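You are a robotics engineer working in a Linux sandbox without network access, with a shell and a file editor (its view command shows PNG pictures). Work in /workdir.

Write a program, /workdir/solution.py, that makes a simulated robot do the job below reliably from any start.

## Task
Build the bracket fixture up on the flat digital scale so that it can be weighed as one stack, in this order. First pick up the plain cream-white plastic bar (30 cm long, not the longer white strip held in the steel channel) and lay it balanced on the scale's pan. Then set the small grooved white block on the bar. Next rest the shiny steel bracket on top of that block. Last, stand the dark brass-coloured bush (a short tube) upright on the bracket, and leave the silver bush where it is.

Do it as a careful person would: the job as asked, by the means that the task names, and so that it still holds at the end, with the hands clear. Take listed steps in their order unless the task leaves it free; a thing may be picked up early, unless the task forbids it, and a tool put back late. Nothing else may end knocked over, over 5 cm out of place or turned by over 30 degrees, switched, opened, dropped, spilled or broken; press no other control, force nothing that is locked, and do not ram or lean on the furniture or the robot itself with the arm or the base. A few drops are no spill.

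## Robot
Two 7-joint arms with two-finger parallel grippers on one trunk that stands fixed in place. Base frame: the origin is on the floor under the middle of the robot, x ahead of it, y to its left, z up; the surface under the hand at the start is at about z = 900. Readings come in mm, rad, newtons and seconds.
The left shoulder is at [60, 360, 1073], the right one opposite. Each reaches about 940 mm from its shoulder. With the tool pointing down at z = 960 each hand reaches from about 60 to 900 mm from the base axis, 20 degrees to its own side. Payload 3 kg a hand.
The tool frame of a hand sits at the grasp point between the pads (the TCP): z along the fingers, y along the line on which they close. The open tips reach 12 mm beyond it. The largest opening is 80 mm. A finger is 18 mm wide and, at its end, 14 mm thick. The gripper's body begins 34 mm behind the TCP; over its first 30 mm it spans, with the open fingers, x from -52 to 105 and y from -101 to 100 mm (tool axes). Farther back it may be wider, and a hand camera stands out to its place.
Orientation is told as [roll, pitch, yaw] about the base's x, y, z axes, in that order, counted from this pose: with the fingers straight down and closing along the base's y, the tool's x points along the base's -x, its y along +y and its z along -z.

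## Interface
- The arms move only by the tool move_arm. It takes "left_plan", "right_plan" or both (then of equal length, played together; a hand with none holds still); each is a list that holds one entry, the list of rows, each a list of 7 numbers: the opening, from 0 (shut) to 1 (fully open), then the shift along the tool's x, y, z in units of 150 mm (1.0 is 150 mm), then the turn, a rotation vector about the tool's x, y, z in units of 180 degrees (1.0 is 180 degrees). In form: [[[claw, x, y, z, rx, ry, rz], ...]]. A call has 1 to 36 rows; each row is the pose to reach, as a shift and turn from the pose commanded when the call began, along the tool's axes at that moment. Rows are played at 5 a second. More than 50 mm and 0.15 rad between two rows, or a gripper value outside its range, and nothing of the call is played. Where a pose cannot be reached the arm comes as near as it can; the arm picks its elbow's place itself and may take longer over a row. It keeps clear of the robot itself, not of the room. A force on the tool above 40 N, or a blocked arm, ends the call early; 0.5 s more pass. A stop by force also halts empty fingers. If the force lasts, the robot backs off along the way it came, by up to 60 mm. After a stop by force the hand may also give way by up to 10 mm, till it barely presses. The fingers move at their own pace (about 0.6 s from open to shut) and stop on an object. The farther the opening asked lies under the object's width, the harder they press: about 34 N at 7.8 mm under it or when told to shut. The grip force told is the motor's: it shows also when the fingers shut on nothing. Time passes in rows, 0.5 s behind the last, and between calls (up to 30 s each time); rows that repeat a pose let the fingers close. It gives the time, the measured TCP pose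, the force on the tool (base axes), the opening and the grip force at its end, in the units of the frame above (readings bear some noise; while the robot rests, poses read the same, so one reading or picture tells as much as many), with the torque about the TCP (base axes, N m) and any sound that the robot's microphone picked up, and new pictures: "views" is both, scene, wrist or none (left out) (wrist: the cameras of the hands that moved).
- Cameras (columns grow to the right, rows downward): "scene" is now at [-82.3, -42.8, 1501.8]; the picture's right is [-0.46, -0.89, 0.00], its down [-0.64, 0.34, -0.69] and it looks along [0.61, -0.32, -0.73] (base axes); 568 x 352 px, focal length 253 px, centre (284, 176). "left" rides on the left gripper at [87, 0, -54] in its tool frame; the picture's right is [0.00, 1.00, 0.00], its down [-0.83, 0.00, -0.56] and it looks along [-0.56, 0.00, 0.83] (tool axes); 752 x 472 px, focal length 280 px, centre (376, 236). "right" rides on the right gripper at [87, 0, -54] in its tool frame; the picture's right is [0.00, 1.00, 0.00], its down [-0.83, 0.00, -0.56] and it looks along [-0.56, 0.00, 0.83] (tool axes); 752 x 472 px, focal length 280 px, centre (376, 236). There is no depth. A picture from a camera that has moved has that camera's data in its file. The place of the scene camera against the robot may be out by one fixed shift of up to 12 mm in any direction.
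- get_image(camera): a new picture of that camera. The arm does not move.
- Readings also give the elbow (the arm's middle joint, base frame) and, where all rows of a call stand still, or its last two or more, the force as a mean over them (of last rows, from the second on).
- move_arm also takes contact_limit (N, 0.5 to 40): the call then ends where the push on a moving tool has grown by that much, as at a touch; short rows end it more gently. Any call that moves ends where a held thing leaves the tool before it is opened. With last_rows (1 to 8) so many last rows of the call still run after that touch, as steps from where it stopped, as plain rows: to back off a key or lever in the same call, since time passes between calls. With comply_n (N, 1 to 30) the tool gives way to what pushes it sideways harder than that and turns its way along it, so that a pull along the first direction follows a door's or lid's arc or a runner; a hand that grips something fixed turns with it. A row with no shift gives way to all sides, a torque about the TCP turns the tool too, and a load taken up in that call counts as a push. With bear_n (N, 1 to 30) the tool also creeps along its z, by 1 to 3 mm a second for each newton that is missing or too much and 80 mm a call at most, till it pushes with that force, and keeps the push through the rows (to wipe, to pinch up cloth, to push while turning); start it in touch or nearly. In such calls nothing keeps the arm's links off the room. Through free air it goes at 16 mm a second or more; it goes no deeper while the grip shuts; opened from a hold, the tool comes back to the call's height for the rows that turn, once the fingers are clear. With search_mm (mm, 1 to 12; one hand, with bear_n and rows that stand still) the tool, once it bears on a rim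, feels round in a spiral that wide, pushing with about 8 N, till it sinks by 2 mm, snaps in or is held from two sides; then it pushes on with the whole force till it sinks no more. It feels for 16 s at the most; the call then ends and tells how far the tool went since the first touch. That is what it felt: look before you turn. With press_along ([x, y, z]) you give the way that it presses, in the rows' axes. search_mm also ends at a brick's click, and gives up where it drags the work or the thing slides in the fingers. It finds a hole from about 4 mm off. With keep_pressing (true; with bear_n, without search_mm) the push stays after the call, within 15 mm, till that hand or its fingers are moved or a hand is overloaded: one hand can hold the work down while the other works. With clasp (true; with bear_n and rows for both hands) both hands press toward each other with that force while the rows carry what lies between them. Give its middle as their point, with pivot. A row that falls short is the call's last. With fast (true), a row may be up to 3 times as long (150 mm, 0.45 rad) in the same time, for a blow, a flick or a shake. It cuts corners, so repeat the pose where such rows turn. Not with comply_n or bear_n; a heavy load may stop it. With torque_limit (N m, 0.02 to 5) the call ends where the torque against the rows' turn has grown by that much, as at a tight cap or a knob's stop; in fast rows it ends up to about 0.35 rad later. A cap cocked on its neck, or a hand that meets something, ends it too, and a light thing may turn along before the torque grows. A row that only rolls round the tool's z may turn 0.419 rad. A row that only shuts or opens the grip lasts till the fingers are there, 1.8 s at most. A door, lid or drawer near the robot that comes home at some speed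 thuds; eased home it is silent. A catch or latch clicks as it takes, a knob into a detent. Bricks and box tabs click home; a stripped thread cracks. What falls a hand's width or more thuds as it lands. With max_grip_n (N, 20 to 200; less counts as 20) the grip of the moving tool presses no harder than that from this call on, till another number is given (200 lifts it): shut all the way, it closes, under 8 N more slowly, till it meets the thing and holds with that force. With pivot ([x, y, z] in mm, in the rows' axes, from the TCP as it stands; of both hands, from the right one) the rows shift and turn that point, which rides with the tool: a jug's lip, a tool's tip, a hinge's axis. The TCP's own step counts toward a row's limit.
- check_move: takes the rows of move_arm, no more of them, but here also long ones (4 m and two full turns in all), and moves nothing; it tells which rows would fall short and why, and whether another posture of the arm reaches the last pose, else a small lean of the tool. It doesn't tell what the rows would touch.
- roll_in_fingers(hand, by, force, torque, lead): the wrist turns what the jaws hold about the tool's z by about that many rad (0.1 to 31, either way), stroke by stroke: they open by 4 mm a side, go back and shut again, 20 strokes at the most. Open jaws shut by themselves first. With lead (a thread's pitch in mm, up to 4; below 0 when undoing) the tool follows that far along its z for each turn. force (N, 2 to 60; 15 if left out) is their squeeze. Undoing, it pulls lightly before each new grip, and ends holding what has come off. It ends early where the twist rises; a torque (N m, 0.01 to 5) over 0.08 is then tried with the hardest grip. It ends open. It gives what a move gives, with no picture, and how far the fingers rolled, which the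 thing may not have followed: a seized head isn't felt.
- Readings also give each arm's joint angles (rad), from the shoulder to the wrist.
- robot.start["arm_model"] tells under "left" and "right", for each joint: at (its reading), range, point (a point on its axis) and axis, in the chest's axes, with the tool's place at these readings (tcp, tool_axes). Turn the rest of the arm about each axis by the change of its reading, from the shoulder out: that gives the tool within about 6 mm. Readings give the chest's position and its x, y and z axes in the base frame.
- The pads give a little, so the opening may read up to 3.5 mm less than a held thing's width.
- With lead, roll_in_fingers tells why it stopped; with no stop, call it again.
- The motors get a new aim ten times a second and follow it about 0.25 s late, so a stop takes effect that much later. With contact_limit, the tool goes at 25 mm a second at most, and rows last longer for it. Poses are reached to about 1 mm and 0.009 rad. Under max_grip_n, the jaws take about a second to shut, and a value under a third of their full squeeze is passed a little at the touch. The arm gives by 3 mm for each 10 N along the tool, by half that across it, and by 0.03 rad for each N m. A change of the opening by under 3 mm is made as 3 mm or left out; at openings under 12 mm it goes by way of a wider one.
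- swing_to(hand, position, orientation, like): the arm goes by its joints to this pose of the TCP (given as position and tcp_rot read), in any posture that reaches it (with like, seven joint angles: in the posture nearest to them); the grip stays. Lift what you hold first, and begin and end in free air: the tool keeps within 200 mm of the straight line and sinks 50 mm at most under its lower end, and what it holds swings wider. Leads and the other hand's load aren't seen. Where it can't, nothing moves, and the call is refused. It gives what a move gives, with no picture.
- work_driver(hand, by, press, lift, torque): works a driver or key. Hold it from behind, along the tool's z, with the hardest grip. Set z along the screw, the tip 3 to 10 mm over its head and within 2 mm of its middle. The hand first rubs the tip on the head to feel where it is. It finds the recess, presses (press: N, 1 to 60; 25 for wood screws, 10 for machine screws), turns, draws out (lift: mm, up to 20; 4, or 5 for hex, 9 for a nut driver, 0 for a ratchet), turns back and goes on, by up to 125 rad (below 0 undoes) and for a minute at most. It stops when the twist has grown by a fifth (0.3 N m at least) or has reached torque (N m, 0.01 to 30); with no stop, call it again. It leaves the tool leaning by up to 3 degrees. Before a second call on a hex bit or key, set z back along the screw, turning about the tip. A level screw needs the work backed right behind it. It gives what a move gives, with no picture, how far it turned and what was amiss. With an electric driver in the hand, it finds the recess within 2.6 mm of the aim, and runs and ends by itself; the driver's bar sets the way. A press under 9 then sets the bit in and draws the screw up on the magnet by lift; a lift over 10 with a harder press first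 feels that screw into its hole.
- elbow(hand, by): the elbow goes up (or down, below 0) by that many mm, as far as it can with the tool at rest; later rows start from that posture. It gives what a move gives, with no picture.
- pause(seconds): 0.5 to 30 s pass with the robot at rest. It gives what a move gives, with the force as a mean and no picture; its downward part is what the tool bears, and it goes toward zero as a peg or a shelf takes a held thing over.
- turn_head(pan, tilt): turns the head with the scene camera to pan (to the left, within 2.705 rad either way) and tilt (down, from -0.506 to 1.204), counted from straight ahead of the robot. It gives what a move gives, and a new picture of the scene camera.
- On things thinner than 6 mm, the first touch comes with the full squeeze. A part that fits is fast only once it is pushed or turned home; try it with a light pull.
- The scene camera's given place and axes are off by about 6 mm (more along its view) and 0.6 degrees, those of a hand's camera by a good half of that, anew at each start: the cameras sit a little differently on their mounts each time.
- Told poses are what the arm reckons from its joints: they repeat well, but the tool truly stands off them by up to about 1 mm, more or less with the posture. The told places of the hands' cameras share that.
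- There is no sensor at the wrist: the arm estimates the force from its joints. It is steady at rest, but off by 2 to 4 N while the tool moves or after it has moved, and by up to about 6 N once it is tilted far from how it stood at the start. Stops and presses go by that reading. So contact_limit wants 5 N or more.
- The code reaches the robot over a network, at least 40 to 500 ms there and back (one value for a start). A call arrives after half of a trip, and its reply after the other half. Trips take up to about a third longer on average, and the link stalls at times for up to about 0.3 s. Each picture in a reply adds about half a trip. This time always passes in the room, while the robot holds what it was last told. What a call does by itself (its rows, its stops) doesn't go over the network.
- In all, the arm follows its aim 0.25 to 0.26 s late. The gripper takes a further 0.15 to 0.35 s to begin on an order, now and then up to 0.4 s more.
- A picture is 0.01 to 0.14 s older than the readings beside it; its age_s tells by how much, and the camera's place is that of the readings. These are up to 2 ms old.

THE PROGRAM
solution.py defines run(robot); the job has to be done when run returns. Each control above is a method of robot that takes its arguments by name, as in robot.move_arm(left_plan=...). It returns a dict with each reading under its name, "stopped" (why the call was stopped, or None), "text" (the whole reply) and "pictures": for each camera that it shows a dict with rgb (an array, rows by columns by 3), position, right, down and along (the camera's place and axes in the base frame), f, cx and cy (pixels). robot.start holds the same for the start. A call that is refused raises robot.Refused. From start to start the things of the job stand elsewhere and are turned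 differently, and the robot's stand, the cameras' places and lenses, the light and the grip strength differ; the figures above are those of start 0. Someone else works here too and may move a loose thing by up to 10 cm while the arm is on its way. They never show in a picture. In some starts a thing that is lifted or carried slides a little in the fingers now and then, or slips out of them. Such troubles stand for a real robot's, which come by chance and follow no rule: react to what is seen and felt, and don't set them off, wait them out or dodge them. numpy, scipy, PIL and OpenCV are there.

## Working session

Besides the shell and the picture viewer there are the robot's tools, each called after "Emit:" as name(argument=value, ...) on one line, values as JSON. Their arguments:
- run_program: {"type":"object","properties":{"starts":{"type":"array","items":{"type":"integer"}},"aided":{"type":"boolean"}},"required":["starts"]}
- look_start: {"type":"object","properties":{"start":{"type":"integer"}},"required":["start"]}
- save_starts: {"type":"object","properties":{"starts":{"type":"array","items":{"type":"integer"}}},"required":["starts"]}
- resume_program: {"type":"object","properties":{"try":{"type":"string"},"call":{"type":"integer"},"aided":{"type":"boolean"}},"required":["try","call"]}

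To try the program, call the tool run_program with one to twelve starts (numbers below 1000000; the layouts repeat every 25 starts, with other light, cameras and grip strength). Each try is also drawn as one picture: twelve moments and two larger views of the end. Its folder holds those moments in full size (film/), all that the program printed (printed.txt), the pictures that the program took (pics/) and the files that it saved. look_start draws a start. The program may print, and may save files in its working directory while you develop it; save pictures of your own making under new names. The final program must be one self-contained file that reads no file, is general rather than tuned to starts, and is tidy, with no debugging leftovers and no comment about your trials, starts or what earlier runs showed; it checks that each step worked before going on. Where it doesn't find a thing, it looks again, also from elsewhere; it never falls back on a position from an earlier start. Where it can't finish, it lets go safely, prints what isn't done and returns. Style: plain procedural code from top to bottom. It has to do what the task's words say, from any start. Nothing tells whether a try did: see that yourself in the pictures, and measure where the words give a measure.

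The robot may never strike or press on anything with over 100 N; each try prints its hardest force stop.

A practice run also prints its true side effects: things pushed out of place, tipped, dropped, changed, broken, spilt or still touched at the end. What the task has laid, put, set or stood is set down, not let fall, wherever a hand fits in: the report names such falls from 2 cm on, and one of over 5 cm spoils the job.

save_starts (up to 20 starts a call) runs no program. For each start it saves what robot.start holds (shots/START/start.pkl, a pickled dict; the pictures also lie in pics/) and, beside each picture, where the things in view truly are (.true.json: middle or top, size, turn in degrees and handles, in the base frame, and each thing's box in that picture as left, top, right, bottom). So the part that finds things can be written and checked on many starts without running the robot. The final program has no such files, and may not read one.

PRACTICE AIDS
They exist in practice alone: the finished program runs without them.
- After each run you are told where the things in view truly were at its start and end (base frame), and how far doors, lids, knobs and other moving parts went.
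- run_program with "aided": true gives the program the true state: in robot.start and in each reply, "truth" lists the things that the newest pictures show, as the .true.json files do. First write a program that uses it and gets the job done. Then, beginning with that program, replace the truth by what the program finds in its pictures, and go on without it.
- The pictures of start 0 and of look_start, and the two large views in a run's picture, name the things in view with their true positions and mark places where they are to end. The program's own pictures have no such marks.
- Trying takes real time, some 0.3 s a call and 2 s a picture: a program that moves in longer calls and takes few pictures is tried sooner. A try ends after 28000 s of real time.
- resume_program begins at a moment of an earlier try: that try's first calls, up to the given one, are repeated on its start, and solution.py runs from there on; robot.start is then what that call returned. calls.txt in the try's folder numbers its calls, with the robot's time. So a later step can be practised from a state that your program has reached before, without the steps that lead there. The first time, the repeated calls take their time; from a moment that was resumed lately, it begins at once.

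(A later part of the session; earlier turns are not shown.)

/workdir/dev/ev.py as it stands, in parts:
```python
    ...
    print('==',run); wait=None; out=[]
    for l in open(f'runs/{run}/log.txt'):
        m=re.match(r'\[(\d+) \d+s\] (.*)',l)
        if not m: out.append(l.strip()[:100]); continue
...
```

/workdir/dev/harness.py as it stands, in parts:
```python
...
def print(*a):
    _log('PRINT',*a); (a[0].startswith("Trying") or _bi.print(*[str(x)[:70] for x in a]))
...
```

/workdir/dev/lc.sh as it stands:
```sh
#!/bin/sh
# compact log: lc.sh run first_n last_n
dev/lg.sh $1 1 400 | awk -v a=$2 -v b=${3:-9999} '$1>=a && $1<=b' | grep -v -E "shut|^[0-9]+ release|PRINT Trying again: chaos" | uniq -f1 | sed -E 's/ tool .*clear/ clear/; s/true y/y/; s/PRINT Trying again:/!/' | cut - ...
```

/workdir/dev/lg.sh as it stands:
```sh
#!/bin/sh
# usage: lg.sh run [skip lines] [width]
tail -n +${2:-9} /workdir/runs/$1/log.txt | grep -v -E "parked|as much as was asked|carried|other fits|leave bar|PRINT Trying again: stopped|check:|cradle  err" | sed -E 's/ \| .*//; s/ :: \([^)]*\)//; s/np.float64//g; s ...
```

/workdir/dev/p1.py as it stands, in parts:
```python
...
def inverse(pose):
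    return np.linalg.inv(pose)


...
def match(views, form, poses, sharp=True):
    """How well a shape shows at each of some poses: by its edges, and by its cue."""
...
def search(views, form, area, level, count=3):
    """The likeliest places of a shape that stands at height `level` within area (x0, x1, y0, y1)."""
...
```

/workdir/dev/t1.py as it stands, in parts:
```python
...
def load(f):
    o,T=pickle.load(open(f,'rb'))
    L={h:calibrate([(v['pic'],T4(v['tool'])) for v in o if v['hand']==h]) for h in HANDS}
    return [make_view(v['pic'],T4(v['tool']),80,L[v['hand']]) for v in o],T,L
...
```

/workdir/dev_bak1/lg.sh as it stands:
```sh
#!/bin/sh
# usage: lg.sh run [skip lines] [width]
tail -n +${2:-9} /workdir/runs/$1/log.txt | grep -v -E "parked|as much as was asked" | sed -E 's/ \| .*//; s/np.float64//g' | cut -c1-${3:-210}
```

Emit:
run_program(starts=[102,109,115,120,121,122,124,100])

```text
start 102: the program ran to its end; ended at 446 s after 176 calls; force stops 0; side effects: none; picture: runs/019_start102/film.png
truly, at the start (base frame, mm): white bar middle [410.0, -300.0, 1036.0], turned -90.0 degrees; parts scale pan top [438.0, 144.0, 918.0], turned -90.0 degrees; white nest block middle [616.0, 393.0, 913.0], turned -112.0 degrees; steel bracket middle [591.0, -67.0, 917.0], turned -28.0 degrees; brass bush middle [435.0, -5.0, 917.0], turned 142.0 degrees; parts bin middle [420.0, -300.0, 962.0], turned -90.0 degrees; steel bush middle [640.0, 234.0, 917.0], turned -90.0 degrees; parts scale middle [420.0, 144.0, 909.0], turned -90.0 degrees
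truly, at the end (base frame, mm): white bar middle [438.0, 145.0, 929.0], turned -105.0 degrees; white nest block middle [438.0, 143.0, 953.0], turned -105.0 degrees; steel bracket middle [437.0, 143.0, 983.0], turned -1.0 degrees; brass bush middle [448.0, 141.0, 986.0], turned 169.0 degrees; parts bin middle [420.0, -300.0, 962.0], turned -90.0 degrees; blue reset button middle [645.0, -555.0, 977.0], slid to -0.0 (shut 0.0, open 4.0); green push button middle [645.0, -603.0, 977.0], slid to -0.0 (shut 0.0, open 4.0); yellow weld button middle [645.0, -651.0, 977.0], slid to -0.0 (shut 0.0, open 4.0); sponge middle [600.0, 720.0, 916.0]
truly, parts that move: blue reset button slides from 0 (shut) to 4 (open) mm: -0 at the start, -0 to -0 on the way, -0 at the end; green push button slides from 0 (shut) to 4 (open) mm: -0 at the start, -0 to -0 on the way, -0 at the end; yellow weld button slides from 0 (shut) to 4 (open) mm: -0 at the start, -0 to -0 on the way, -0 at the end; white teach button slides from 0 (shut) to 4 (open) mm: -0 at the start, -0 to -0 on the way, -0 at the end; parts scale tare button slides from 0 (shut) to 2 (open) mm: -0 at the start, -0 to -0 on the way, -0 at the end; press ram slides from 0 (shut) to 62 (open) mm: -0 at the start, -0 to -0 on the way, -0 at the end; red main switch turns from 0 (shut) to 90 (open) degrees: 90 at the start, 90 to 90 on the way, 90 at the end; red emergency stop button slides from 0 (shut) to 8 (open) mm: 0 at the start, 0 to 0 on the way, 0 at the end
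The stack stands on the scale.

start 109: the program ran to its end; ended at 862 s after 314 calls; force stops 0; side effects: none; picture: runs/019_start109/film.png
truly, at the start (base frame, mm): white bar middle [410.0, -350.0, 1036.0], turned -90.0 degrees; parts scale pan top [517.0, -20.0, 918.0], turned -90.0 degrees; white nest block middle [547.0, 333.0, 913.0], turned -9.0 degrees; steel bracket middle [906.0, -77.0, 917.0], turned -121.0 degrees; brass bush middle [661.0, -201.0, 917.0], turned 24.0 degrees; parts bin middle [420.0, -350.0, 962.0], turned -90.0 degrees; parts scale middle [499.0, -20.0, 909.0], turned -90.0 degrees; parts scale tare button middle [413.0, -75.0, 919.0], slid to -0.0 (shut 0.0, open 2.0); nut middle [858.0, -305.0, 918.0], turned -90.0 degrees; steel bush middle [719.0, 70.0, 917.0], turned -90.0 degrees; nut middle [858.0, -349.0, 918.0], turned -50.0 degrees
truly, at the end (base frame, mm): white bar middle [518.0, -10.0, 929.0], turned -68.0 degrees; parts scale pan top [517.0, -20.0, 918.0], turned -90.0 degrees; white nest block middle [517.0, -10.0, 953.0], turned -68.0 degrees; steel bracket middle [515.0, -13.0, 983.0], turned -120.0 degrees; brass bush middle [509.0, -22.0, 986.0], turned 21.0 degrees; parts bin middle [420.0, -350.0, 962.0], turned -90.0 degrees; blue reset button middle [645.0, -605.0, 977.0], slid to -0.0 (shut 0.0, open 4.0); green push button middle [645.0, -653.0, 977.0], slid to -0.0 (shut 0.0, open 4.0); sponge middle [600.0, 670.0, 916.0]
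truly, parts that move: parts scale tare button slides from 0 (shut) to 2 (open) mm: -0 at the start, -0 to -0 on the way, -0 at the end; blue reset button slides from 0 (shut) to 4 (open) mm: -0 at the start, -0 to -0 on the way, -0 at the end; green push button slides from 0 (shut) to 4 (open) mm: -0 at the start, -0 to -0 on the way, -0 at the end; yellow weld button slides from 0 (shut) to 4 (open) mm: -0 at the start, -0 to -0 on the way, -0 at the end; white teach button slides from 0 (shut) to 4 (open) mm: -0 at the start, -0 to -0 on the way, -0 at the end; red emergency stop button slides from 0 (shut) to 8 (open) mm: 0 at the start, 0 to 0 on the way, 0 at the end; press ram slides from 0 (shut) to 62 (open) mm: -0 at the start, -0 to -0 on the way, -0 at the end
The stack stands on the scale.

start 115: the program ran to its end; ended at 391 s after 176 calls; force stops 0; side effects: none; picture: runs/019_start115/film.png
truly, at the start (base frame, mm): white bar middle [460.0, -350.0, 1036.0], turned -90.0 degrees; parts scale pan top [488.0, -94.0, 918.0], turned -90.0 degrees; white nest block middle [844.0, -17.0, 913.0], turned -52.0 degrees; steel bracket middle [733.0, -404.0, 917.0], turned -81.0 degrees; brass bush middle [789.0, 102.0, 917.0], turned -166.0 degrees; parts bin middle [470.0, -350.0, 962.0], turned -90.0 degrees; steel bush middle [690.0, -4.0, 917.0], turned -90.0 degrees; parts scale tare button middle [384.0, -149.0, 919.0], slid to -0.0 (shut 0.0, open 2.0); parts scale middle [470.0, -94.0, 909.0], turned -90.0 degrees; blue reset button middle [695.0, -605.0, 977.0], slid to -0.0 (shut 0.0, open 4.0)
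truly, at the end (base frame, mm): white bar middle [483.0, -90.0, 929.0], turned -15.0 degrees; parts scale pan top [488.0, -94.0, 918.0], turned -90.0 degrees; white nest block middle [484.0, -89.0, 953.0], turned -15.0 degrees; steel bracket middle [484.0, -85.0, 983.0], turned -47.0 degrees; brass bush middle [490.0, -91.0, 986.0], turned 178.0 degrees; parts bin middle [470.0, -350.0, 962.0], turned -90.0 degrees; blue reset button middle [695.0, -605.0, 977.0], slid to -0.0 (shut 0.0, open 4.0); green push button middle [695.0, -653.0, 977.0], slid to -0.0 (shut 0.0, open 4.0)
truly, parts that move: parts scale tare button slides from 0 (shut) to 2 (open) mm: -0 at the start, -0 to -0 on the way, -0 at the end; blue reset button slides from 0 (shut) to 4 (open) mm: -0 at the start, -0 to -0 on the way, -0 at the end; green push button slides from 0 (shut) to 4 (open) mm: -0 at the start, -0 to -0 on the way, -0 at the end; yellow weld button slides from 0 (shut) to 4 (open) mm: -0 at the start, -0 to -0 on the way, -0 at the end; white teach button slides from 0 (shut) to 4 (open) mm: -0 at the start, -0 to -0 on the way, -0 at the end; red main switch turns from 0 (shut) to 90 (open) degrees: 90 at the start, 90 to 90 on the way, 90 at the end; red emergency stop button slides from 0 (shut) to 8 (open) mm: 0 at the start, 0 to 0 on the way, 0 at the end; press ram slides from 0 (shut) to 62 (open) mm: -0 at the start, -0 to -0 on the way, -0 at the end
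The stack stands on the scale.

start 120: the program ran to its end; ended at 262 s after 117 calls; force stops 0; side effects: none; picture: runs/019_start120/film.png
truly, at the start (base frame, mm): white bar middle [410.0, -300.0, 1036.0], turned -90.0 degrees; parts scale pan top [438.0, 165.0, 918.0], turned -90.0 degrees; white nest block middle [849.0, 520.0, 913.0], turned 150.0 degrees; steel bracket middle [821.0, -45.0, 917.0], turned -148.0 degrees; brass bush middle [800.0, 268.0, 917.0], turned 44.0 degrees; nut middle [858.0, -255.0, 918.0], turned -90.0 degrees; nut middle [858.0, -299.0, 918.0], turned -50.0 degrees; parts bin middle [420.0, -300.0, 962.0], turned -90.0 degrees; steel parts dish middle [873.0, -275.0, 921.0], turned -90.0 degrees; nut middle [882.0, -277.0, 918.0], turned -70.0 degrees; blue reset button middle [645.0, -555.0, 977.0], slid to -0.0 (shut 0.0, open 4.0); steel bush middle [640.0, 255.0, 917.0], turned -90.0 degrees; green push button middle [645.0, -603.0, 977.0], slid to -0.0 (shut 0.0, open 4.0); press ram middle [920.0, -570.0, 1120.0], slid to -0.0 (shut 0.0, open 62.0); parts scale middle [420.0, 165.0, 909.0], turned -90.0 degrees
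truly, at the end (base frame, mm): white bar middle [438.0, 165.0, 929.0], turned -90.0 degrees; white nest block middle [440.0, 167.0, 953.0], turned 90.0 degrees; steel bracket middle [440.0, 164.0, 983.0], turned -121.0 degrees; brass bush middle [434.0, 155.0, 986.0], turned 14.0 degrees; parts bin middle [420.0, -300.0, 962.0], turned -90.0 degrees; blue reset button middle [645.0, -555.0, 977.0], slid to -0.0 (shut 0.0, open 4.0); green push button middle [645.0, -603.0, 977.0], slid to -0.0 (shut 0.0, open 4.0); yellow weld button middle [645.0, -651.0, 977.0], slid to -0.0 (shut 0.0, open 4.0); sponge middle [600.0, 720.0, 916.0]
truly, parts that move: blue reset button slides from 0 (shut) to 4 (open) mm: -0 at the start, -0 to -0 on the way, -0 at the end; green push button slides from 0 (shut) to 4 (open) mm: -0 at the start, -0 to -0 on the way, -0 at the end; press ram slides from 0 (shut) to 62 (open) mm: -0 at the start, -0 to -0 on the way, -0 at the end; parts scale tare button slides from 0 (shut) to 2 (open) mm: -0 at the start, -0 to -0 on the way, -0 at the end; yellow weld button slides from 0 (shut) to 4 (open) mm: -0 at the start, -0 to -0 on the way, -0 at the end; white teach button slides from 0 (shut) to 4 (open) mm: -0 at the start, -0 to -0 on the way, -0 at the end; red main switch turns from 0 (shut) to 90 (open) degrees: 90 at the start, 90 to 90 on the way, 90 at the end; red emergency stop button slides from 0 (shut) to 8 (open) mm: 0 at the start, 0 to 0 on the way, 0 at the end
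The stack stands on the scale.

start 121: the program ran to its end; ended at 257 s after 114 calls; force stops 0; side effects: none; picture: runs/019_start121/film.png
truly, at the start (base frame, mm): white bar middle [410.0, -350.0, 1036.0], turned -90.0 degrees; parts scale pan top [438.0, 162.0, 918.0], turned -90.0 degrees; white nest block middle [813.0, 427.0, 913.0], turned -102.0 degrees; steel bracket middle [482.0, -48.0, 917.0], turned -138.0 degrees; brass bush middle [704.0, 146.0, 917.0], turned -15.0 degrees; parts scale middle [420.0, 162.0, 909.0], turned -90.0 degrees; steel bush middle [640.0, 252.0, 917.0], turned -90.0 degrees; parts bin middle [420.0, -350.0, 962.0], turned -90.0 degrees
truly, at the end (base frame, mm): white bar middle [441.0, 161.0, 929.0], turned -112.0 degrees; parts scale pan top [438.0, 162.0, 918.0], turned -90.0 degrees; white nest block middle [443.0, 161.0, 953.0], turned -112.0 degrees; steel bracket middle [446.0, 164.0, 983.0], turned -128.0 degrees; brass bush middle [440.0, 156.0, 986.0], turned -24.0 degrees; parts bin middle [420.0, -350.0, 962.0], turned -90.0 degrees; blue reset button middle [645.0, -605.0, 977.0], slid to -0.0 (shut 0.0, open 4.0); sponge middle [600.0, 670.0, 916.0]; white teach button middle [645.0, -749.0, 977.0], slid to -0.0 (shut 0.0, open 4.0)
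truly, parts that move: blue reset button slides from 0 (shut) to 4 (open) mm: -0 at the start, -0 to -0 on the way, -0 at the end; green push button slides from 0 (shut) to 4 (open) mm: -0 at the start, -0 to -0 on the way, -0 at the end; parts scale tare button slides from 0 (shut) to 2 (open) mm: -0 at the start, -0 to -0 on the way, -0 at the end; yellow weld button slides from 0 (shut) to 4 (open) mm: -0 at the start, -0 to -0 on the way, -0 at the end; white teach button slides from 0 (shut) to 4 (open) mm: -0 at the start, -0 to -0 on the way, -0 at the end; red main switch turns from 0 (shut) to 90 (open) degrees: 90 at the start, 90 to 90 on the way, 90 at the end; red emergency stop button slides from 0 (shut) to 8 (open) mm: 0 at the start, 0 to 0 on the way, 0 at the end
The stack stands on the scale.

start 122: the program ran to its end; ended at 604 s after 263 calls; force stops 0; side effects: bush tipped; picture: runs/019_start122/film.png
truly, at the start (base frame, mm): white bar middle [460.0, -250.0, 1036.0], turned -90.0 degrees; parts scale pan top [488.0, 117.0, 918.0], turned -90.0 degrees; white nest block middle [854.0, 392.0, 913.0], turned -169.0 degrees; steel bracket middle [689.0, -67.0, 917.0], turned 3.0 degrees; brass bush middle [664.0, 27.0, 917.0], turned 179.0 degrees; parts scale middle [470.0, 117.0, 909.0], turned -90.0 degrees; parts scale tare button middle [384.0, 62.0, 919.0], slid to -0.0 (shut 0.0, open 2.0); steel bush middle [690.0, 207.0, 917.0], turned -90.0 degrees; parts bin middle [470.0, -250.0, 962.0], turned -90.0 degrees
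truly, at the end (base frame, mm): white bar middle [489.0, 114.0, 929.0], turned -112.0 degrees; white nest block middle [490.0, 114.0, 953.0], turned -112.0 degrees; steel bracket middle [490.0, 113.0, 983.0], turned 21.0 degrees; brass bush middle [502.0, 115.0, 986.0], turned 159.0 degrees; parts bin middle [470.0, -250.0, 962.0], turned -90.0 degrees; blue reset button middle [695.0, -505.0, 977.0], slid to -0.0 (shut 0.0, open 4.0); green push button middle [695.0, -553.0, 977.0], slid to -0.0 (shut 0.0, open 4.0); yellow weld button middle [695.0, -601.0, 977.0], slid to -0.0 (shut 0.0, open 4.0); white teach button middle [695.0, -649.0, 977.0], slid to -0.0 (shut 0.0, open 4.0)
truly, parts that move: parts scale tare button slides from 0 (shut) to 2 (open) mm: -0 at the start, -0 to -0 on the way, -0 at the end; blue reset button slides from 0 (shut) to 4 (open) mm: -0 at the start, -0 to -0 on the way, -0 at the end; green push button slides from 0 (shut) to 4 (open) mm: -0 at the start, -0 to -0 on the way, -0 at the end; yellow weld button slides from 0 (shut) to 4 (open) mm: -0 at the start, -0 to -0 on the way, -0 at the end; white teach button slides from 0 (shut) to 4 (open) mm: -0 at the start, -0 to -0 on the way, -0 at the end; red main switch turns from 0 (shut) to 90 (open) degrees: 90 at the start, 90 to 90 on the way, 90 at the end; red emergency stop button slides from 0 (shut) to 8 (open) mm: 0 at the start, 0 to 0 on the way, 0 at the end; press ram slides from 0 (shut) to 62 (open) mm: -0 at the start, -0 to -0 on the way, -0 at the end
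The stack stands on the scale.

start 124: the program ran to its end; ended at 350 s after 149 calls; force stops 0; side effects: none; picture: runs/019_start124/film.png
truly, at the start (base frame, mm): white bar middle [410.0, -250.0, 1036.0], turned -90.0 degrees; parts scale pan top [472.0, 80.0, 918.0], turned -90.0 degrees; white nest block middle [494.0, 412.0, 913.0], turned -144.0 degrees; steel bracket middle [647.0, -242.0, 917.0], turned -59.0 degrees; brass bush middle [732.0, 97.0, 917.0], turned -133.0 degrees; parts bin middle [420.0, -250.0, 962.0], turned -90.0 degrees; steel bush middle [674.0, 170.0, 917.0], turned -90.0 degrees; blue reset button middle [645.0, -505.0, 977.0], slid to -0.0 (shut 0.0, open 4.0); parts scale middle [454.0, 80.0, 909.0], turned -90.0 degrees; green push button middle [645.0, -553.0, 977.0], slid to -0.0 (shut 0.0, open 4.0)
truly, at the end (base frame, mm): white bar middle [472.0, 90.0, 929.0], turned -75.0 degrees; parts scale pan top [472.0, 80.0, 918.0], turned -90.0 degrees; white nest block middle [471.0, 92.0, 953.0], turned 105.0 degrees; steel bracket middle [475.0, 95.0, 983.0], turned -16.0 degrees; brass bush middle [485.0, 93.0, 986.0], turned -148.0 degrees; parts bin middle [420.0, -250.0, 962.0], turned -90.0 degrees; blue reset button middle [645.0, -505.0, 977.0], slid to -0.0 (shut 0.0, open 4.0); green push button middle [645.0, -553.0, 977.0], slid to -0.0 (shut 0.0, open 4.0); yellow weld button middle [645.0, -601.0, 977.0], slid to -0.0 (shut 0.0, open 4.0); white teach button middle [645.0, -649.0, 977.0], slid to -0.0 (shut 0.0, open 4.0); red main switch middle [640.0, -725.0, 981.0], turned to 90.0 degrees (shut 0.0, open 90.0)
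truly, parts that move: blue reset button slides from 0 (shut) to 4 (open) mm: -0 at the start, -0 to -0 on the way, -0 at the end; green push button slides from 0 (shut) to 4 (open) mm: -0 at the start, -0 to -0 on the way, -0 at the end; yellow weld button slides from 0 (shut) to 4 (open) mm: -0 at the start, -0 to -0 on the way, -0 at the end; white teach button slides from 0 (shut) to 4 (open) mm: -0 at the start, -0 to -0 on the way, -0 at the end; red main switch turns from 0 (shut) to 90 (open) degrees: 90 at the start, 90 to 90 on the way, 90 at the end; parts scale tare button slides from 0 (shut) to 2 (open) mm: -0 at the start, -0 to -0 on the way, -0 at the end; press ram slides from 0 (shut) to 62 (open) mm: -0 at the start, -0 to -0 on the way, -0 at the end; red emergency stop button slides from 0 (shut) to 8 (open) mm: 0 at the start, 0 to 0 on the way, 0 at the end
The stack stands on the scale.

start 100: the program ran to its end; ended at 354 s after 163 calls; force stops 0; side effects: none; picture: runs/019_start100/film.png
truly, at the start (base frame, mm): white bar middle [460.0, -250.0, 1036.0], turned -90.0 degrees; parts scale pan top [488.0, -76.0, 918.0], turned -90.0 degrees; white nest block middle [869.0, 41.0, 913.0], turned -163.0 degrees; steel bracket middle [727.0, -330.0, 917.0], turned -160.0 degrees; brass bush middle [862.0, -84.0, 917.0], turned -173.0 degrees; parts bin middle [470.0, -250.0, 962.0], turned -90.0 degrees; steel bush middle [690.0, 14.0, 917.0], turned -90.0 degrees; blue reset button middle [695.0, -505.0, 977.0], slid to -0.0 (shut 0.0, open 4.0); green push button middle [695.0, -553.0, 977.0], slid to -0.0 (shut 0.0, open 4.0); parts scale middle [470.0, -76.0, 909.0], turned -90.0 degrees; yellow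 weld button middle [695.0, -601.0, 977.0], slid to -0.0 (shut 0.0, open 4.0); white teach button middle [695.0, -649.0, 977.0], slid to -0.0 (shut 0.0, open 4.0)
truly, at the end (base frame, mm): white bar middle [482.0, -69.0, 929.0], turned -15.0 degrees; white nest block middle [484.0, -67.0, 953.0], turned -120.0 degrees; steel bracket middle [483.0, -65.0, 983.0], turned 132.0 degrees; brass bush middle [476.0, -58.0, 986.0], turned 80.0 degrees; parts bin middle [470.0, -250.0, 962.0], turned -90.0 degrees; blue reset button middle [695.0, -505.0, 977.0], slid to -0.0 (shut 0.0, open 4.0); green push button middle [695.0, -553.0, 977.0], slid to -0.0 (shut 0.0, open 4.0); yellow weld button middle [695.0, -601.0, 977.0], slid to -0.0 (shut 0.0, open 4.0); white teach button middle [695.0, -649.0, 977.0], slid to -0.0 (shut 0.0, open 4.0)
truly, parts that move: blue reset button slides from 0 (shut) to 4 (open) mm: -0 at the start, -0 to -0 on the way, -0 at the end; green push button slides from 0 (shut) to 4 (open) mm: -0 at the start, -0 to -0 on the way, -0 at the end; yellow weld button slides from 0 (shut) to 4 (open) mm: -0 at the start, -0 to -0 on the way, -0 at the end; white teach button slides from 0 (shut) to 4 (open) mm: -0 at the start, -0 to -0 on the way, -0 at the end; parts scale tare button slides from 0 (shut) to 2 (open) mm: -0 at the start, -0 to -0 on the way, -0 at the end; red main switch turns from 0 (shut) to 90 (open) degrees: 90 at the start, 90 to 90 on the way, 90 at the end; red emergency stop button slides from 0 (shut) to 8 (open) mm: 0 at the start, 0 to 0 on the way, 0 at the end; press ram slides from 0 (shut) to 62 (open) mm: -0 at the start, -0 to -0 on the way, -0 at the end
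The stack stands on the scale.
```

```bash
cd /workdir && python3 dev/ev.py 019_start102 019_start109 019_start115 019_start120 019_start121 019_start122 019_start124 019_start100; dev/lc.sh 019_start122 70 | cut -c1-150 | head -60
```

```text
== 019_start102

176 ! The stack stands on the scale.
== 019_start109

98 ! SLIP -> bush(656,-170,900 y56 t0) None 
125 ! SLIP -> bush(650,-172,900 y54 t0) None 
157 ! SLIP -> bush(657,184,900 y-19 t0) None 
193 ! SLIP -> bush(673,160,900 y59 t0) None 
232 ! SLIP -> bush(658,203,900 y12 t0) None 
314 ! The stack stands on the scale.
== 019_start115

86 ! SLIP -> block(533,-72,940 y-56 t0) None 
176 ! The stack stands on the scale.
== 019_start120

117 ! The stack stands on the scale.
== 019_start121

114 ! The stack stands on the scale.
== 019_start122

47 ! the block isn't where it was 
117 ! SLIP -> bush(695,30,900 y4 t0) None 
177 ! SLIP -> bush(698,-81,900 y1 t0) None 
263 ! The stack stands on the scale.
== 019_start124

47 ! the hand met something on its way to the block 
66 ! the block isn't where it was 
149 ! The stack stands on the scale.
== 019_start100

52 ! the block isn't where it was 
120 ! the bush isn't where it was 
163 ! The stack stands on the scale.
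83 find block True (490,112,940 y67 t0) 0.35/0.26
83 find bar True (488,113,918 y68 t0) 0.64/0.89
86 transfer bracket right cost 0 grip [16. 0. 20.] lean 0 skew 0 clear 24
89 find bracket True (689,-68,900 y4 t0) 0.45/0.76
94 hold bracket w 63 change (-1,1,0 y-3 t1) nominal fit 0.33/0.66
108 find bracket True (491,111,966 y22 t0) 0.40/0.75
108 find bar True (488,113,918 y68 t0) 0.66/0.85
110 transfer bush right cost 0 grip [ 0. 0. 25.] lean 0 skew 0 clear 42
113 find bush True (663,28,900 y-0 t0) 0.52/0.65
117 move: row 6 (right hand): SLIP ([642, 40, 1012], [-1, -1, -1], 0)
128 find bush True (695,30,900 y4 t0) :: L(695,30,900 y4 t0) 0.41/0.86
136 find bracket True (491,111,966 y22 t0) 0.40/0.75
136 find bar True (488,113,918 y68 t0) 0.66/0.85
138 transfer bush right cost 27 grip [ 0. 0. 17.] lean 0 skew 0 clear 66
141 find bush True (694,30,900 y6 t0) :: L(694,30,900 y6 t0) 0.39/0.69
146 hold bush w 34 change (0,1,-4 y-2 t9) nominal fit :: L(701,-78,924 y-2 t8) 0.28/0.41
160 find bush True (699,-82,900 y2 t0) :: L(699,-82,900 y2 t0) 0.40/0.82
168 find bracket True (491,111,966 y22 t0) 0.39/0.73
168 find bar True (488,113,918 y68 t0) 0.68/0.84
170 transfer bush left cost 8 grip [-5. 0. 17.] lean 20 skew 0 clear 53
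173 find bush True (699,-80,900 y1 t0) :: L(699,-80,900 y1 t0) 0.50/0.60
177 move: row 5 (left hand): SLIP ([694, -85, 944], [-0, 1, -0], 0)
197 find bush True (698,-81,900 y1 t0) 0.57/0.02
205 find bracket True (491,111,966 y22 t0) 0.40/0.75
205 find bar True (488,113,918 y68 t0) 0.67/0.85
207 transfer bush left cost 9 grip [-5. 0. 17.] lean 20 skew 0 clear 52
210 find bush True (698,-81,900 y1 t0) :: L(698,-81,900 y1 t0) 0.48/0.64
216 hold bush w 29 change (0,0,0 y-0 t0) nominal fit :: L(698,-135,944 y90 t75) 0.11/-0.36
231 find bush True (700,-118,900 y-0 t0) 0.54/0.70
239 find bracket True (491,111,966 y22 t0) 0.40/0.74
239 find bar True (488,113,918 y68 t0) 0.66/0.85
241 transfer bush right cost 0 grip [ 0. 0. 25.] lean 0 skew 0 clear 37
243 find bush True (700,-116,900 y-0 t0) 0.53/0.57
248 hold bush w 29 change (-0,1,0 y1 t1) nominal fit 0.30/0.50
262 find bush True (503,113,968 y-0 t0) 0.49/0.82
262 find bracket True (491,111,966 y22 t0) 0.42/0.73
262 find bar True (488,113,918 y68 t0) 0.67/0.85
263 PRINT The stack stands on the scale.
263 end, real 690
```

```bash
cd /workdir && cat dev/crop.py | head -30; grep -H "left the tool" runs/*/log.txt | grep move: | sed -E 's/runs\///; s/\/log.txt//; s/the held thing left the tool//' | cut -c1-140
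```

```text
import pickle,sys
for f in ('p1','p2','p3'): exec(open(f'dev/{f}.py').read())
TN={'bar':'white bar','block':'white nest block','bush':'brass bush','bracket':'steel bracket','silver':'steel bush'}
name,half,zoom=sys.argv[1],int(sys.argv[2]),float(sys.argv[3]); ims=[]
for a in sys.argv[4:]:
    run,ns=a.split(':'); R=pickle.load(open(f'runs/{run}/rec.pkl','rb'))
    for r in R:
        if str(r['n']) in ns.split(','):
            v=make_view(r['pic'],r['tool'],r['width'],r['lens'][r['hand']]); t=r['truth'][TN[name]]
            u,w=project(v,np.array([t['centre']],float))[0]
            im=cv2.getRectSubPix(r['pic']['rgb'],(2*half,2*half),(float(u),float(w)))
            im=cv2.resize(im,None,fx=zoom,fy=zoom,interpolation=cv2.INTER_CUBIC)
            cv2.putText(im,f"{r['n']} t{t['tilt']} y{t['yaw']}",(3,16),0,.5,(255,255,0),1); ims.append(im)
w=min(len(ims),int(1500//ims[0].shape[1])); ims+=[ims[0]*0]*(-len(ims)%w)
cv2.imwrite('pics/a.png',np.vstack([np.hstack(ims[i:i+w]) for i in range(0,len(ims),w)])[...,::-1])
010_start2:[41 103s] move: stopped in row 5 (left hand): ; the commanded pose is now the measured one ([579.6, 345.3, 947.8], [0.0, 0.3, -0.
012_start14:[70 141s] move: stopped in row 4 (left hand): ; the commanded pose is now the measured one ([781.8, 203.7, 948.5], [-1.4, -0.1, 
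012_start15:[69 179s] move: stopped in row 10 (left hand): ; the commanded pose is now the measured one ([737.7, -27.9, 993.3], [1.4, 0.3, -
012_start15:[89 223s] move: stopped in row 16 (left hand): ; the commanded pose is now the measured one ([547.0, -63.1, 976.7], [-0.5, 0.8, 
012_start19:[115 180s] move: stopped in row 5 (right hand): ; the commanded pose is now the measured one ([755.6, -306.7, 942.7], [-1.6, -0.
012_start19:[135 231s] move: stopped in row 11 (right hand): ; the commanded pose is now the measured one ([711.1, -207.8, 969.1], [-2.3, -0
015_start15:[62 401s] move: stopped in row 12 (left hand): ; the commanded pose is now the measured one ([528.2, -13.2, 975.1], [-0.2, 0.7, 
016_start15:[23 489s] move: stopped in row 7 (left hand): ; the commanded pose is now the measured one ([466.4, -50.6, 976.5], [-1.4, 1.4, 1
017_start5:[312 814s] move: stopped in row 3 (right hand): ; the commanded pose is now the measured one ([557.0, 3.4, 985.3], [-0.2, 0.9, 1.
017_start5:[348 937s] move: stopped in row 6 (left hand): ; the commanded pose is now the measured one ([539.8, 304.1, 942.1], [0.3, -1.1, -
017_start5:[553 1624s] move: stopped in row 4 (right hand): ; the commanded pose is now the measured one ([427.9, 68.1, 1008.8], [1.0, 0.9, 
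017_start6:[43 121s] move: stopped in row 6 (left hand): ; the commanded pose is now the measured one ([554.2, 221.3, 969.5], [2.2, 2.9, 1.3
017_start7:[66 161s] move: stopped in row 12 (left hand): ; the commanded pose is now the measured one ([666.2, 208.4, 942.9], [-0.7, 0.8, -
017_start7:[215 495s] move: stopped in row 4 (right hand): ; the commanded pose is now the measured one ([711.9, -90.2, 1007.7], [1.0, -0.2,
017_start7:[270 667s] move: stopped in row 4 (left hand): ; the commanded pose is now the measured one ([603.0, -93.6, 1037.2], [-1.3, 2.4, 
017_start7:[383 932s] move: stopped in row 4 (right hand): ; the commanded pose is now the measured one ([500.7, -22.8, 1044.7], [1.3, 0.2, 
018_start11:[196 486s] move: stopped in row 12 (left hand): ; the commanded pose is now the measured one ([461.5, 4.4, 983.1], [0.0, -0.2, -
018_start11:[248 601s] move: stopped in row 5 (right hand): ; the commanded pose is now the measured one ([682.5, -397.8, 999.6], [0.5, -0.4
018_start12:[421 920s] move: stopped in row 5 (left hand): ; the commanded pose is now the measured one ([655.6, 109.5, 957.8], [3.2, -1.9, 
018_start12:[479 1040s] move: stopped in row 7 (right hand): ; the commanded pose is now the measured one ([613.5, 145.8, 986.1], [0.3, 0.9,
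018_start17:[203 460s] move: stopped in row 5 (left hand): ; the commanded pose is now the measured one ([459.8, 376.2, 945.8], [-0.3, 0.3, 
018_start17:[232 519s] move: stopped in row 8 (left hand): ; the commanded pose is now the measured one ([417.9, 352.4, 945.8], [0.7, -1.0, 
018_start17:[757 1722s] move: stopped in row 8 (left hand): ; the commanded pose is now the measured one ([505.8, 258.0, 992.1], [-0.8, 1.2,
018_start18:[154 345s] move: stopped in row 5 (right hand): ; the commanded pose is now the measured one ([773.8, -148.2, 961.6], [-0.3, 1.2
018_start18:[184 415s] move: stopped in row 8 (right hand): ; the commanded pose is now the measured one ([705.0, -148.3, 988.7], [0.4, 0.1,
018_start18:[280 638s] move: stopped in row 4 (left hand): ; the commanded pose is now the measured one ([534.3, 70.5, 947.6], [1.6, 1.8, 0.
018_start18:[408 898s] move: stopped in row 15 (left hand): ; the commanded pose is now the measured one ([427.4, 85.8, 945.5], [0.7, 0.9, 1
018_start18:[440 962s] move: stopped in row 19 (left hand): ; the commanded pose is now the measured one ([421.4, 120.4, 953.3], [0.8, -2.2,
018_start18:[500 1087s] move: stopped in row 4 (left hand): ; the commanded pose is now the measured one ([395.9, -2.4, 944.7], [0.7, -0.2, 
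018_start18:[600 1289s] move: stopped in row 21 (left hand): ; the commanded pose is now the measured one ([427.1, 101.3, 946.4], [3.0, 1.2,
018_start18:[665 1416s] move: stopped in row 11 (left hand): ; the commanded pose is now the measured one ([446.7, -27.3, 1030.9], [0.6, 0.5
018_start6:[192 449s] move: stopped in row 11 (left hand): ; the commanded pose is now the measured one ([524.3, -1.6, 983.8], [1.4, 2.3, 0.
018_start6:[221 523s] move: stopped in row 16 (left hand): ; the commanded pose is now the measured one ([685.5, 225.3, 977.1], [1.2, 1.1, 2
018_start6:[278 655s] move: stopped in row 4 (right hand): ; the commanded pose is now the measured one ([730.3, -145.6, 985.2], [1.0, 0.0, 
018_start6:[309 734s] move: stopped in row 6 (right hand): ; the commanded pose is now the measured one ([706.4, -143.2, 989.1], [0.6, -0.8,
018_start6:[438 1072s] move: stopped in row 10 (left hand): ; the commanded pose is now the measured one ([503.6, 65.1, 1039.1], [0.1, 2.9, 
018_start6:[627 1503s] move: stopped in row 9 (left hand): ; the commanded pose is now the measured one ([553.3, 96.4, 988.5], [1.7, 1.2, 1.
019_start109:[98 274s] move: stopped in row 7 (right hand): ; the commanded pose is now the measured one ([634.1, -205.7, 1017.6], [-0.5, -1
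019_start109:[125 343s] move: stopped in row 5 (right hand): ; the commanded pose is now the measured one ([662.6, -162.5, 975.7], [-0.4, -3
019_start109:[157 456s] move: stopped in row 3 (left hand): ; the commanded pose is now the measured one ([700.7, 200.0, 953.6], [1.8, 1.4, 
019_start109:[193 544s] move: stopped in row 3 (left hand): ; the commanded pose is now the measured one ([697.3, 199.7, 955.2], [0.6, 0.4, 
019_start109:[232 641s] move: stopped in row 3 (left hand): ; the commanded pose is now the measured one ([699.0, 201.5, 956.2], [1.1, 2.1, 
019_start115:[86 198s] move: stopped in row 22 (left hand): ; the commanded pose is now the measured one ([472.8, -55.4, 985.5], [-0.9, -1.5
019_start122:[117 270s] move: stopped in row 6 (right hand): ; the commanded pose is now the measured one ([642.2, 40.1, 1012.7], [-1.6, -1.
019_start122:[177 424s] move: stopped in row 5 (left hand): ; the commanded pose is now the measured one ([694.8, -85.6, 944.5], [-0.1, 1.2,
```

```bash
cd /workdir && python3 dev/crop.py bush 45 4 019_start122:113,141,173,210,243,248 && python3 -c "
from PIL import Image; print(Image.open('pics/a.png').size)"
```

```text
Traceback (most recent call last):
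  File "/workdir/dev/crop.py", line 9, in <module>
    v=make_view(r['pic'],r['tool'],r['width'],r['lens'][r['hand']]); t=r['truth'][TN[name]]
                                                                       ~~~~~~~~~~^^^^^^^^^^
KeyError: 'brass bush'
```

```bash
cd /workdir && sed -i "s/t=r\['truth'\]\[TN\[name\]\]/t=r['truth'].get(TN[name]) or dict(centre=apply((r['tool']@inverse(r['held'][2])) if r['held'] else r['things'].get(name,r['lost'].get(name)),[[0,0,15]])[0],tilt='?',yaw='?')/" dev/crop.py && python3 dev/crop.py bush 45 4 019_start122:113,141,173,210,243,248; dev/lc.sh 019_start109 85 | grep -v -E "find (bar|bracket)" | cut -c1-150 | head -60
```

```text
92 transfer bush right cost 0 grip [ 0. 0. 25.] lean 0 skew 0 clear 40
94 find bush True (661,-201,900 y-0 t0) 0.52/0.75
98 move: row 7 (right hand): SLIP ([634, -205, 1017], [-0, -1, -1], 14)
109 find bush True (656,-170,900 y56 t0) :: L(656,-170,900 y56 t0) 0.45/0.85
119 transfer bush right cost 16 grip [-5. 0. 17.] lean 20 skew 0 clear 3
121 find bush True (655,-171,900 y56 t0) :: L(655,-171,900 y56 t0) 0.45/0.67
125 move: row 5 (right hand): SLIP ([662, -162, 975], [-0, -3, -0], 0)
136 find bush True (650,-172,900 y54 t0) :: L(650,-172,900 y54 t0) 0.39/0.88
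149 transfer bush left cost 29 grip [ 5. -0. 17.] lean 20 skew 0 clear 3
152 find bush True (652,-172,900 y54 t0) :: L(652,-172,900 y54 t0) 0.33/0.47
157 move: row 3 (left hand): SLIP ([700, 200, 953], [1, 1, -0], 0)
172 find bush True (657,184,900 y-19 t0) :: L(657,184,900 y-19 t0) 0.41/0.86
184 transfer bush left cost 9 grip [-5. 0. 17.] lean 20 skew 0 clear 50
186 find bush True (657,184,900 y-18 t0) :: L(657,184,900 y-18 t0) 0.48/0.54
192 hold bush w 29 change (-0,1,-1 y-1 t7) nominal fit :: L(708,213,945 y-118 t82) 0.28/0.42
193 move: row 3 (left hand): SLIP ([697, 199, 955], [0, 0, 0], 19)
213 find bush True (673,160,900 y59 t0) :: L(673,160,900 y59 t0) 0.39/0.72
223 transfer bush left cost 0 grip [ 5. -0. 17.] lean 20 skew 0 clear 48
226 find bush True (676,161,900 y58 t0) :: L(676,161,900 y58 t0) 0.42/0.66
231 hold bush w 29 change (-1,-0,-1 y-2 t6) nominal fit :: L(715,198,944 y-2 t81) 0.28/0.33
232 move: row 3 (left hand): SLIP ([699, 201, 956], [1, 2, -1], 0)
247 find bush True (658,203,900 y12 t0) :: L(658,203,900 y12 t0) 0.36/0.85
257 transfer bush left cost 1 grip [ 5. -0. 17.] lean 20 skew 0 clear 30
260 find bush True (660,202,900 y11 t0) :: L(660,202,900 y11 t0) 0.43/0.63
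265 hold bush w 29 change (-0,4,-3 y5 t10) nominal fit :: L(717,204,943 y4 t84) 0.33/0.41
280 find bush True (688,198,900 y-0 t0) 0.53/0.83
291 transfer bush left cost 0 grip [ 0. 0. 25.] lean 0 skew 0 clear 50
293 find bush True (689,198,900 y-0 t0) 0.59/0.68
299 hold bush w 29 change (0,0,0 y-2 t1) nominal fit 0.40/0.45
312 find bush True (509,-20,968 y-0 t0) 0.53/0.81
314 PRINT The stack stands on the scale.
314 end, real 889
```

View /workdir/pics/a.png

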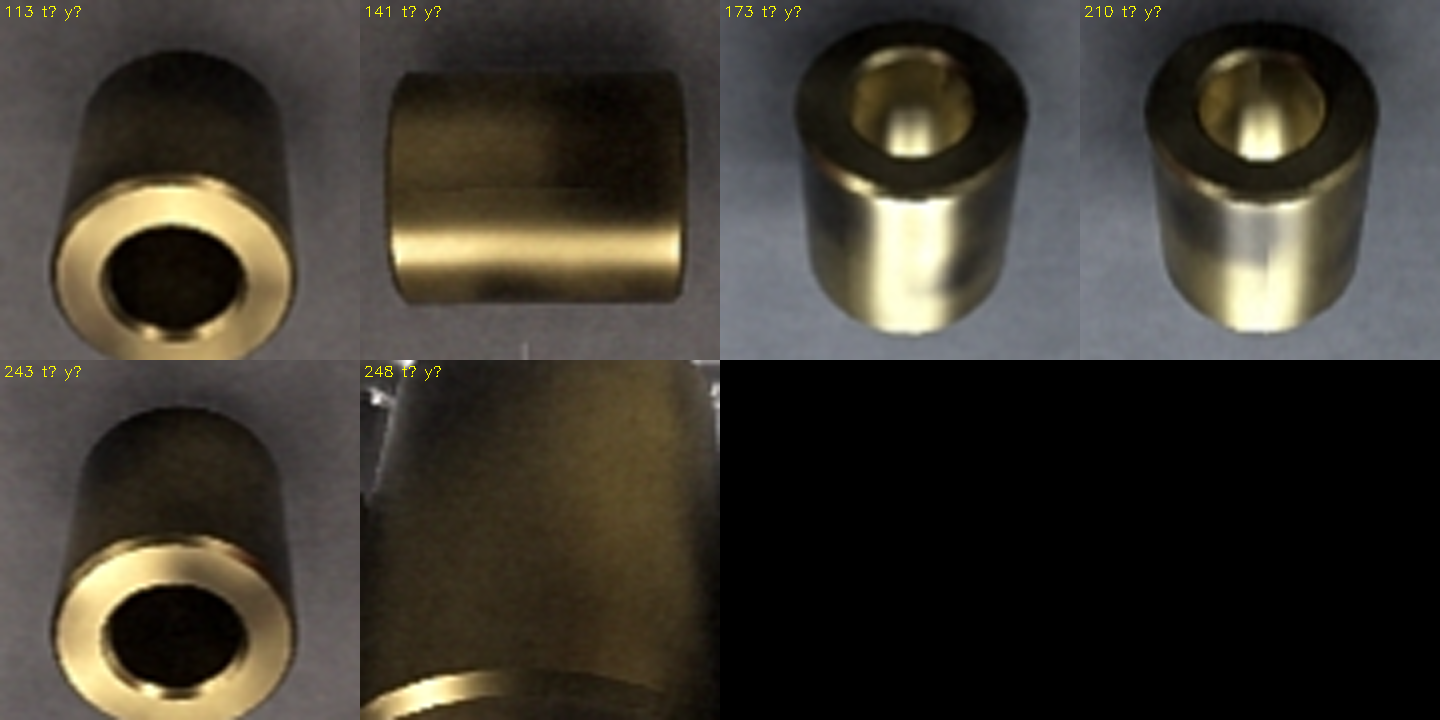

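```bash
cd /workdir && cat > dev/t10.py <<'EOF'
import pickle,sys,re,glob
for f in ('p1','p2','p3'): exec(open(f'dev/{f}.py').read())
np.set_printoptions(suppress=True,precision=1,linewidth=200)
shown=False
for run in sorted(glob.glob('runs/01[0278]_start*')):
    try: R=pickle.load(open(run+'/rec.pkl','rb'))
    except Exception as e: continue
    L=open(run+'/log.txt').read().split('\n'); name=None
    for l in L:
        m=re.match(r'\[(\d+) \d+s\] (.*)',l)
        if not m: continue
        n,t=int(m[1]),m[2]
        if t.startswith('transfer'): name=t.split()[1]
        if name=='bush' and ((t.startswith('move:') and 'left the tool' in t) or t.startswith('CHAOS')):
            b=[r for r in R if r['n']<n][-1]['truth'].get('brass bush'); a=[r for r in R if r['n']>n]
            if len(a)<3: continue
            a=a[2]['truth'].get('brass bush')
            if a['tilt']==90 and not shown: print(a); shown=True
            p=re.search(r'\(\[?([-\d.]+), ?([-\d.]+), ?([-\d.]+)',t[t.index('one (') if 'one (' in t else 0:])
            print(run[5:],n,'CHAOS' if t[0]=='C' else 'slip ','from',np.array(b['centre']),'t',b['tilt'],'y',b['yaw'],'at',np.array(p.groups(),float),'->',np.array(a['centre']),'t',a['tilt'],'y',a['yaw'])
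EOF
python3 dev/t10.py | sed -E 's/ +/ /g'
```

```text
017_start10 362 CHAOS from [625. 72. 917.] t 0 y 99.0 at [607. 83.2 930. ] -> [609. 82. 917.] t 0 y 100.0
{'name': 'brass bush', 'centre': [621.0, 141.0, 914.0], 'size': [30.0, 29.0, 35.0], 'yaw': 96.0, 'tilt': 90, 'foot_top_z': [894.0, 935.0]}
017_start10 384 CHAOS from [609. 82. 917.] t 0 y 100.0 at [537.8 133.5 990. ] -> [621. 141. 914.] t 90 y 96.0
017_start4 304 CHAOS from [665. 13. 917.] t 0 y -73.0 at [ 594.3 71. 1020. ] -> [594. 71. 917.] t 0 y -68.0
017_start4 342 CHAOS from [594. 71. 917.] t 0 y -68.0 at [ 550.1 105.1 1020.1] -> [647. 61. 914.] t 90 y 46.0
017_start4 403 CHAOS from [693. -39. 917.] t 180 y 55.0 at [609.3 44.1 992.1] -> [608. 45. 917.] t 180 y 60.0
017_start7 307 CHAOS from [550. 193. 917.] t 0 y 85.0 at [541.8 160. 961.2] -> [541. 160. 917.] t 0 y 80.0
017_start7 328 CHAOS from [541. 160. 917.] t 0 y 80.0 at [ 512.8 42. 1020. ] -> [572. 124. 917.] t 0 y 71.0
017_start7 350 CHAOS from [572. 124. 917.] t 0 y 71.0 at [ 507.2 -8.5 1020. ] -> [505. -9. 986.] t 0 y 19.0
017_start7 383 slip from [505. -9. 986.] t 0 y 19.0 at [ 500.7 -22.8 1044.7] -> [506. -8. 986.] t 0 y 11.0
018_start12 297 CHAOS from [804. 122. 917.] t 0 y 131.0 at [598.4 124. 988.4] -> [595. 130. 917.] t 0 y 113.0
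018_start12 325 CHAOS from [595. 130. 917.] t 0 y 113.0 at [ 541. 194. 1027.] -> [536. 203. 957.] t 0 y 96.0
018_start12 359 CHAOS from [536. 203. 957.] t 0 y 96.0 at [ 537.2 203. 1007.3] -> [570. 208. 932.] t 90 y 102.0
018_start12 421 slip from [688. 80. 917.] t 0 y 88.0 at [655.6 109.5 957.8] -> [687. 79. 917.] t 0 y 84.0
018_start12 421 CHAOS from [688. 80. 917.] t 0 y 88.0 at [ 535.9 216.3 1027. ] -> [687. 79. 917.] t 0 y 84.0
018_start12 450 CHAOS from [687. 79. 917.] t 0 y 84.0 at [573.8 182.1 997. ] -> [592. 165. 914.] t 90 y 39.0
018_start12 479 slip from [592. 165. 914.] t 90 y 39.0 at [613.5 145.8 986.1] -> [587. 173. 917.] t 0 y 93.0
018_start13 375 CHAOS from [603. 345. 917.] t 0 y 154.0 at [ 517.7 187.8 1027. ] -> [634. 205. 914.] t 90 y 98.0
018_start13 436 CHAOS from [692. 320. 917.] t 0 y 88.0 at [607.1 133.1 982. ] -> [616. 136. 917.] t 0 y 67.0
018_start13 482 CHAOS from [616. 136. 917.] t 0 y 67.0 at [ 541.7 113.9 1027. ] -> [623. 78. 917.] t 180 y 104.0
018_start13 517 CHAOS from [623. 78. 917.] t 180 y 104.0 at [ 544.7 84.6 1027. ] -> [660. 68. 914.] t 90 y 102.0
018_start13 666 CHAOS from [ 698. -127. 917.] t 180 y 79.0 at [ 574.2 45.4 1012. ] -> [568. 48. 935.] t 180 y 93.0
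018_start17 563 CHAOS from [775. 153. 917.] t 0 y 0.0 at [ 542.8 116. 1027. ] -> [621. 116. 914.] t 90 y 84.0
018_start17 660 CHAOS from [654. 359. 917.] t 180 y 158.0 at [527.7 214.4 982. ] -> [541. 233. 914.] t 90 y 155.0
018_start17 728 CHAOS from [616. 314. 917.] t 180 y 122.0 at [ 462.6 138.4 1027. ] -> [485. 195. 954.] t 90 y 162.0
018_start17 757 slip from [485. 195. 954.] t 90 y 162.0 at [505.8 258. 992.1] -> [549. 247. 914.] t 90 y 4.0
018_start18 341 CHAOS from [644. -60. 917.] t 0 y 161.0 at [ 521.8 -73.6 1027. ] -> [526. -21. 917.] t 180 y 118.0
018_start18 371 CHAOS from [526. -21. 917.] t 180 y 118.0 at [ 493.9 -104.5 1027. ] -> [438. 13. 914.] t 90 y 105.0
018_start18 408 slip from [438. 13. 914.] t 90 y 105.0 at [427.4 85.8 945.5] -> [452. 38. 914.] t 90 y 114.0
018_start18 440 slip from [452. 38. 914.] t 90 y 114.0 at [421.4 120.4 953.3] -> [424. 115. 917.] t 180 y 84.0
018_start18 471 CHAOS from [424. 115. 917.] t 180 y 84.0 at [ 458.3 -69.7 1027. ] -> [392. -19. 914.] t 90 y 171.0
018_start18 500 slip from [392. -19. 914.] t 90 y 171.0 at [395.9 -2.4 944.7] -> [389. -21. 914.] t 90 y 168.0
018_start18 571 CHAOS from [414. 115. 917.] t 180 y 49.0 at [ 462.2 -103.2 1027. ] -> [479. -38. 914.] t 90 y 9.0
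018_start18 600 slip from [479. -38. 914.] t 90 y 9.0 at [427.1 101.3 946.4] -> [433. 75. 914.] t 90 y -12.0
018_start18 665 slip from [415. 119. 917.] t 0 y -132.0 at [ 446.7 -27.3 1030.9] -> [442. 2. 917.] t 0 y -143.0
018_start18 665 CHAOS from [415. 119. 917.] t 0 y -132.0 at [ 458.7 -85.7 1027. ] -> [442. 2. 917.] t 0 y -143.0
018_start6 438 slip from [537. 178. 917.] t 0 y -42.0 at [ 503.6 65.1 1039.1] -> [488. 114. 914.] t 90 y -143.0
018_start6 438 CHAOS from [537. 178. 917.] t 0 y -42.0 at [ 489.7 19.6 1027. ] -> [488. 114. 914.] t 90 y -143.0
018_start6 499 CHAOS from [503. 234. 917.] t 0 y -74.0 at [550.8 56.7 997. ] -> [552. 58. 917.] t 0 y -100.0
018_start6 534 CHAOS from [552. 58. 917.] t 0 y -100.0 at [ 521.2 20.3 1027. ] -> [521. 17. 935.] t 0 y -116.0
018_start6 563 CHAOS from [521. 17. 935.] t 0 y -116.0 at [ 505.3 -1.5 1027.1] -> [518. 20. 932.] t 90 y -8.0
018_start6 627 slip from [617. 200. 917.] t 0 y -129.0 at [553.3 96.4 988.5] -> [608. 133. 914.] t 90 y -88.0
018_start6 627 CHAOS from [617. 200. 917.] t 0 y -129.0 at [ 525.7 47.6 1012. ] -> [608. 133. 914.] t 90 y -88.0
```

```bash
cd /workdir && cat > dev/t11.py <<'EOF'
import pickle,sys
for f in ('p1','p2','p3'): exec(open(f'dev/{f}.py').read())
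np.set_printoptions(suppress=True,precision=2,linewidth=200)
for run in sys.argv[1:]:
  R=pickle.load(open(f'runs/{run}/rec.pkl','rb'))
  for r in R:
    if r['held'] and r['held'][1]=='bush' and r['forms']['bush']:
        P=r['tool']@inverse(r['held'][2]); L=r['things']['bush']
        print(run,r['n'],'lay at',L[:3,3],'x axis',L[:3,0],'held x axis',P[:3,0],'tool z',r['tool'][:3,2],'tool y',r['tool'][:3,1])
EOF
python3 dev/t11.py 019_start122 019_start109
```

```text
019_start122 146 lay at [694.79  30.53 900.  ] x axis [1.  0.1 0. ] held x axis [ 1.    0.01 -0.  ] tool z [-0. -0. -1.] tool y [-1.   -0.01  0.  ]
019_start122 216 lay at [698.44 -81.6  900.  ] x axis [1.   0.02 0.  ] held x axis [-0.01  0.26 -0.96] tool z [-0.01 -0.82 -0.58] tool y [-1.    0.    0.01]
019_start109 192 lay at [657.71 184.17 900.  ] x axis [ 0.95 -0.32  0.  ] held x axis [-0.12 -0.22 -0.97] tool z [ 0.42  0.71 -0.57] tool y [ 0.86 -0.5   0.01]
019_start109 231 lay at [676.51 161.62 900.  ] x axis [0.53 0.85 0.  ] held x axis [0.26 0.   0.97] tool z [ 0.82 -0.   -0.57] tool y [-0. -1.  0.]
019_start109 265 lay at [660.86 202.2  900.  ] x axis [0.98 0.19 0.  ] held x axis [0.26 0.   0.97] tool z [ 0.82 -0.   -0.58] tool y [-0. -1.  0.]
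```

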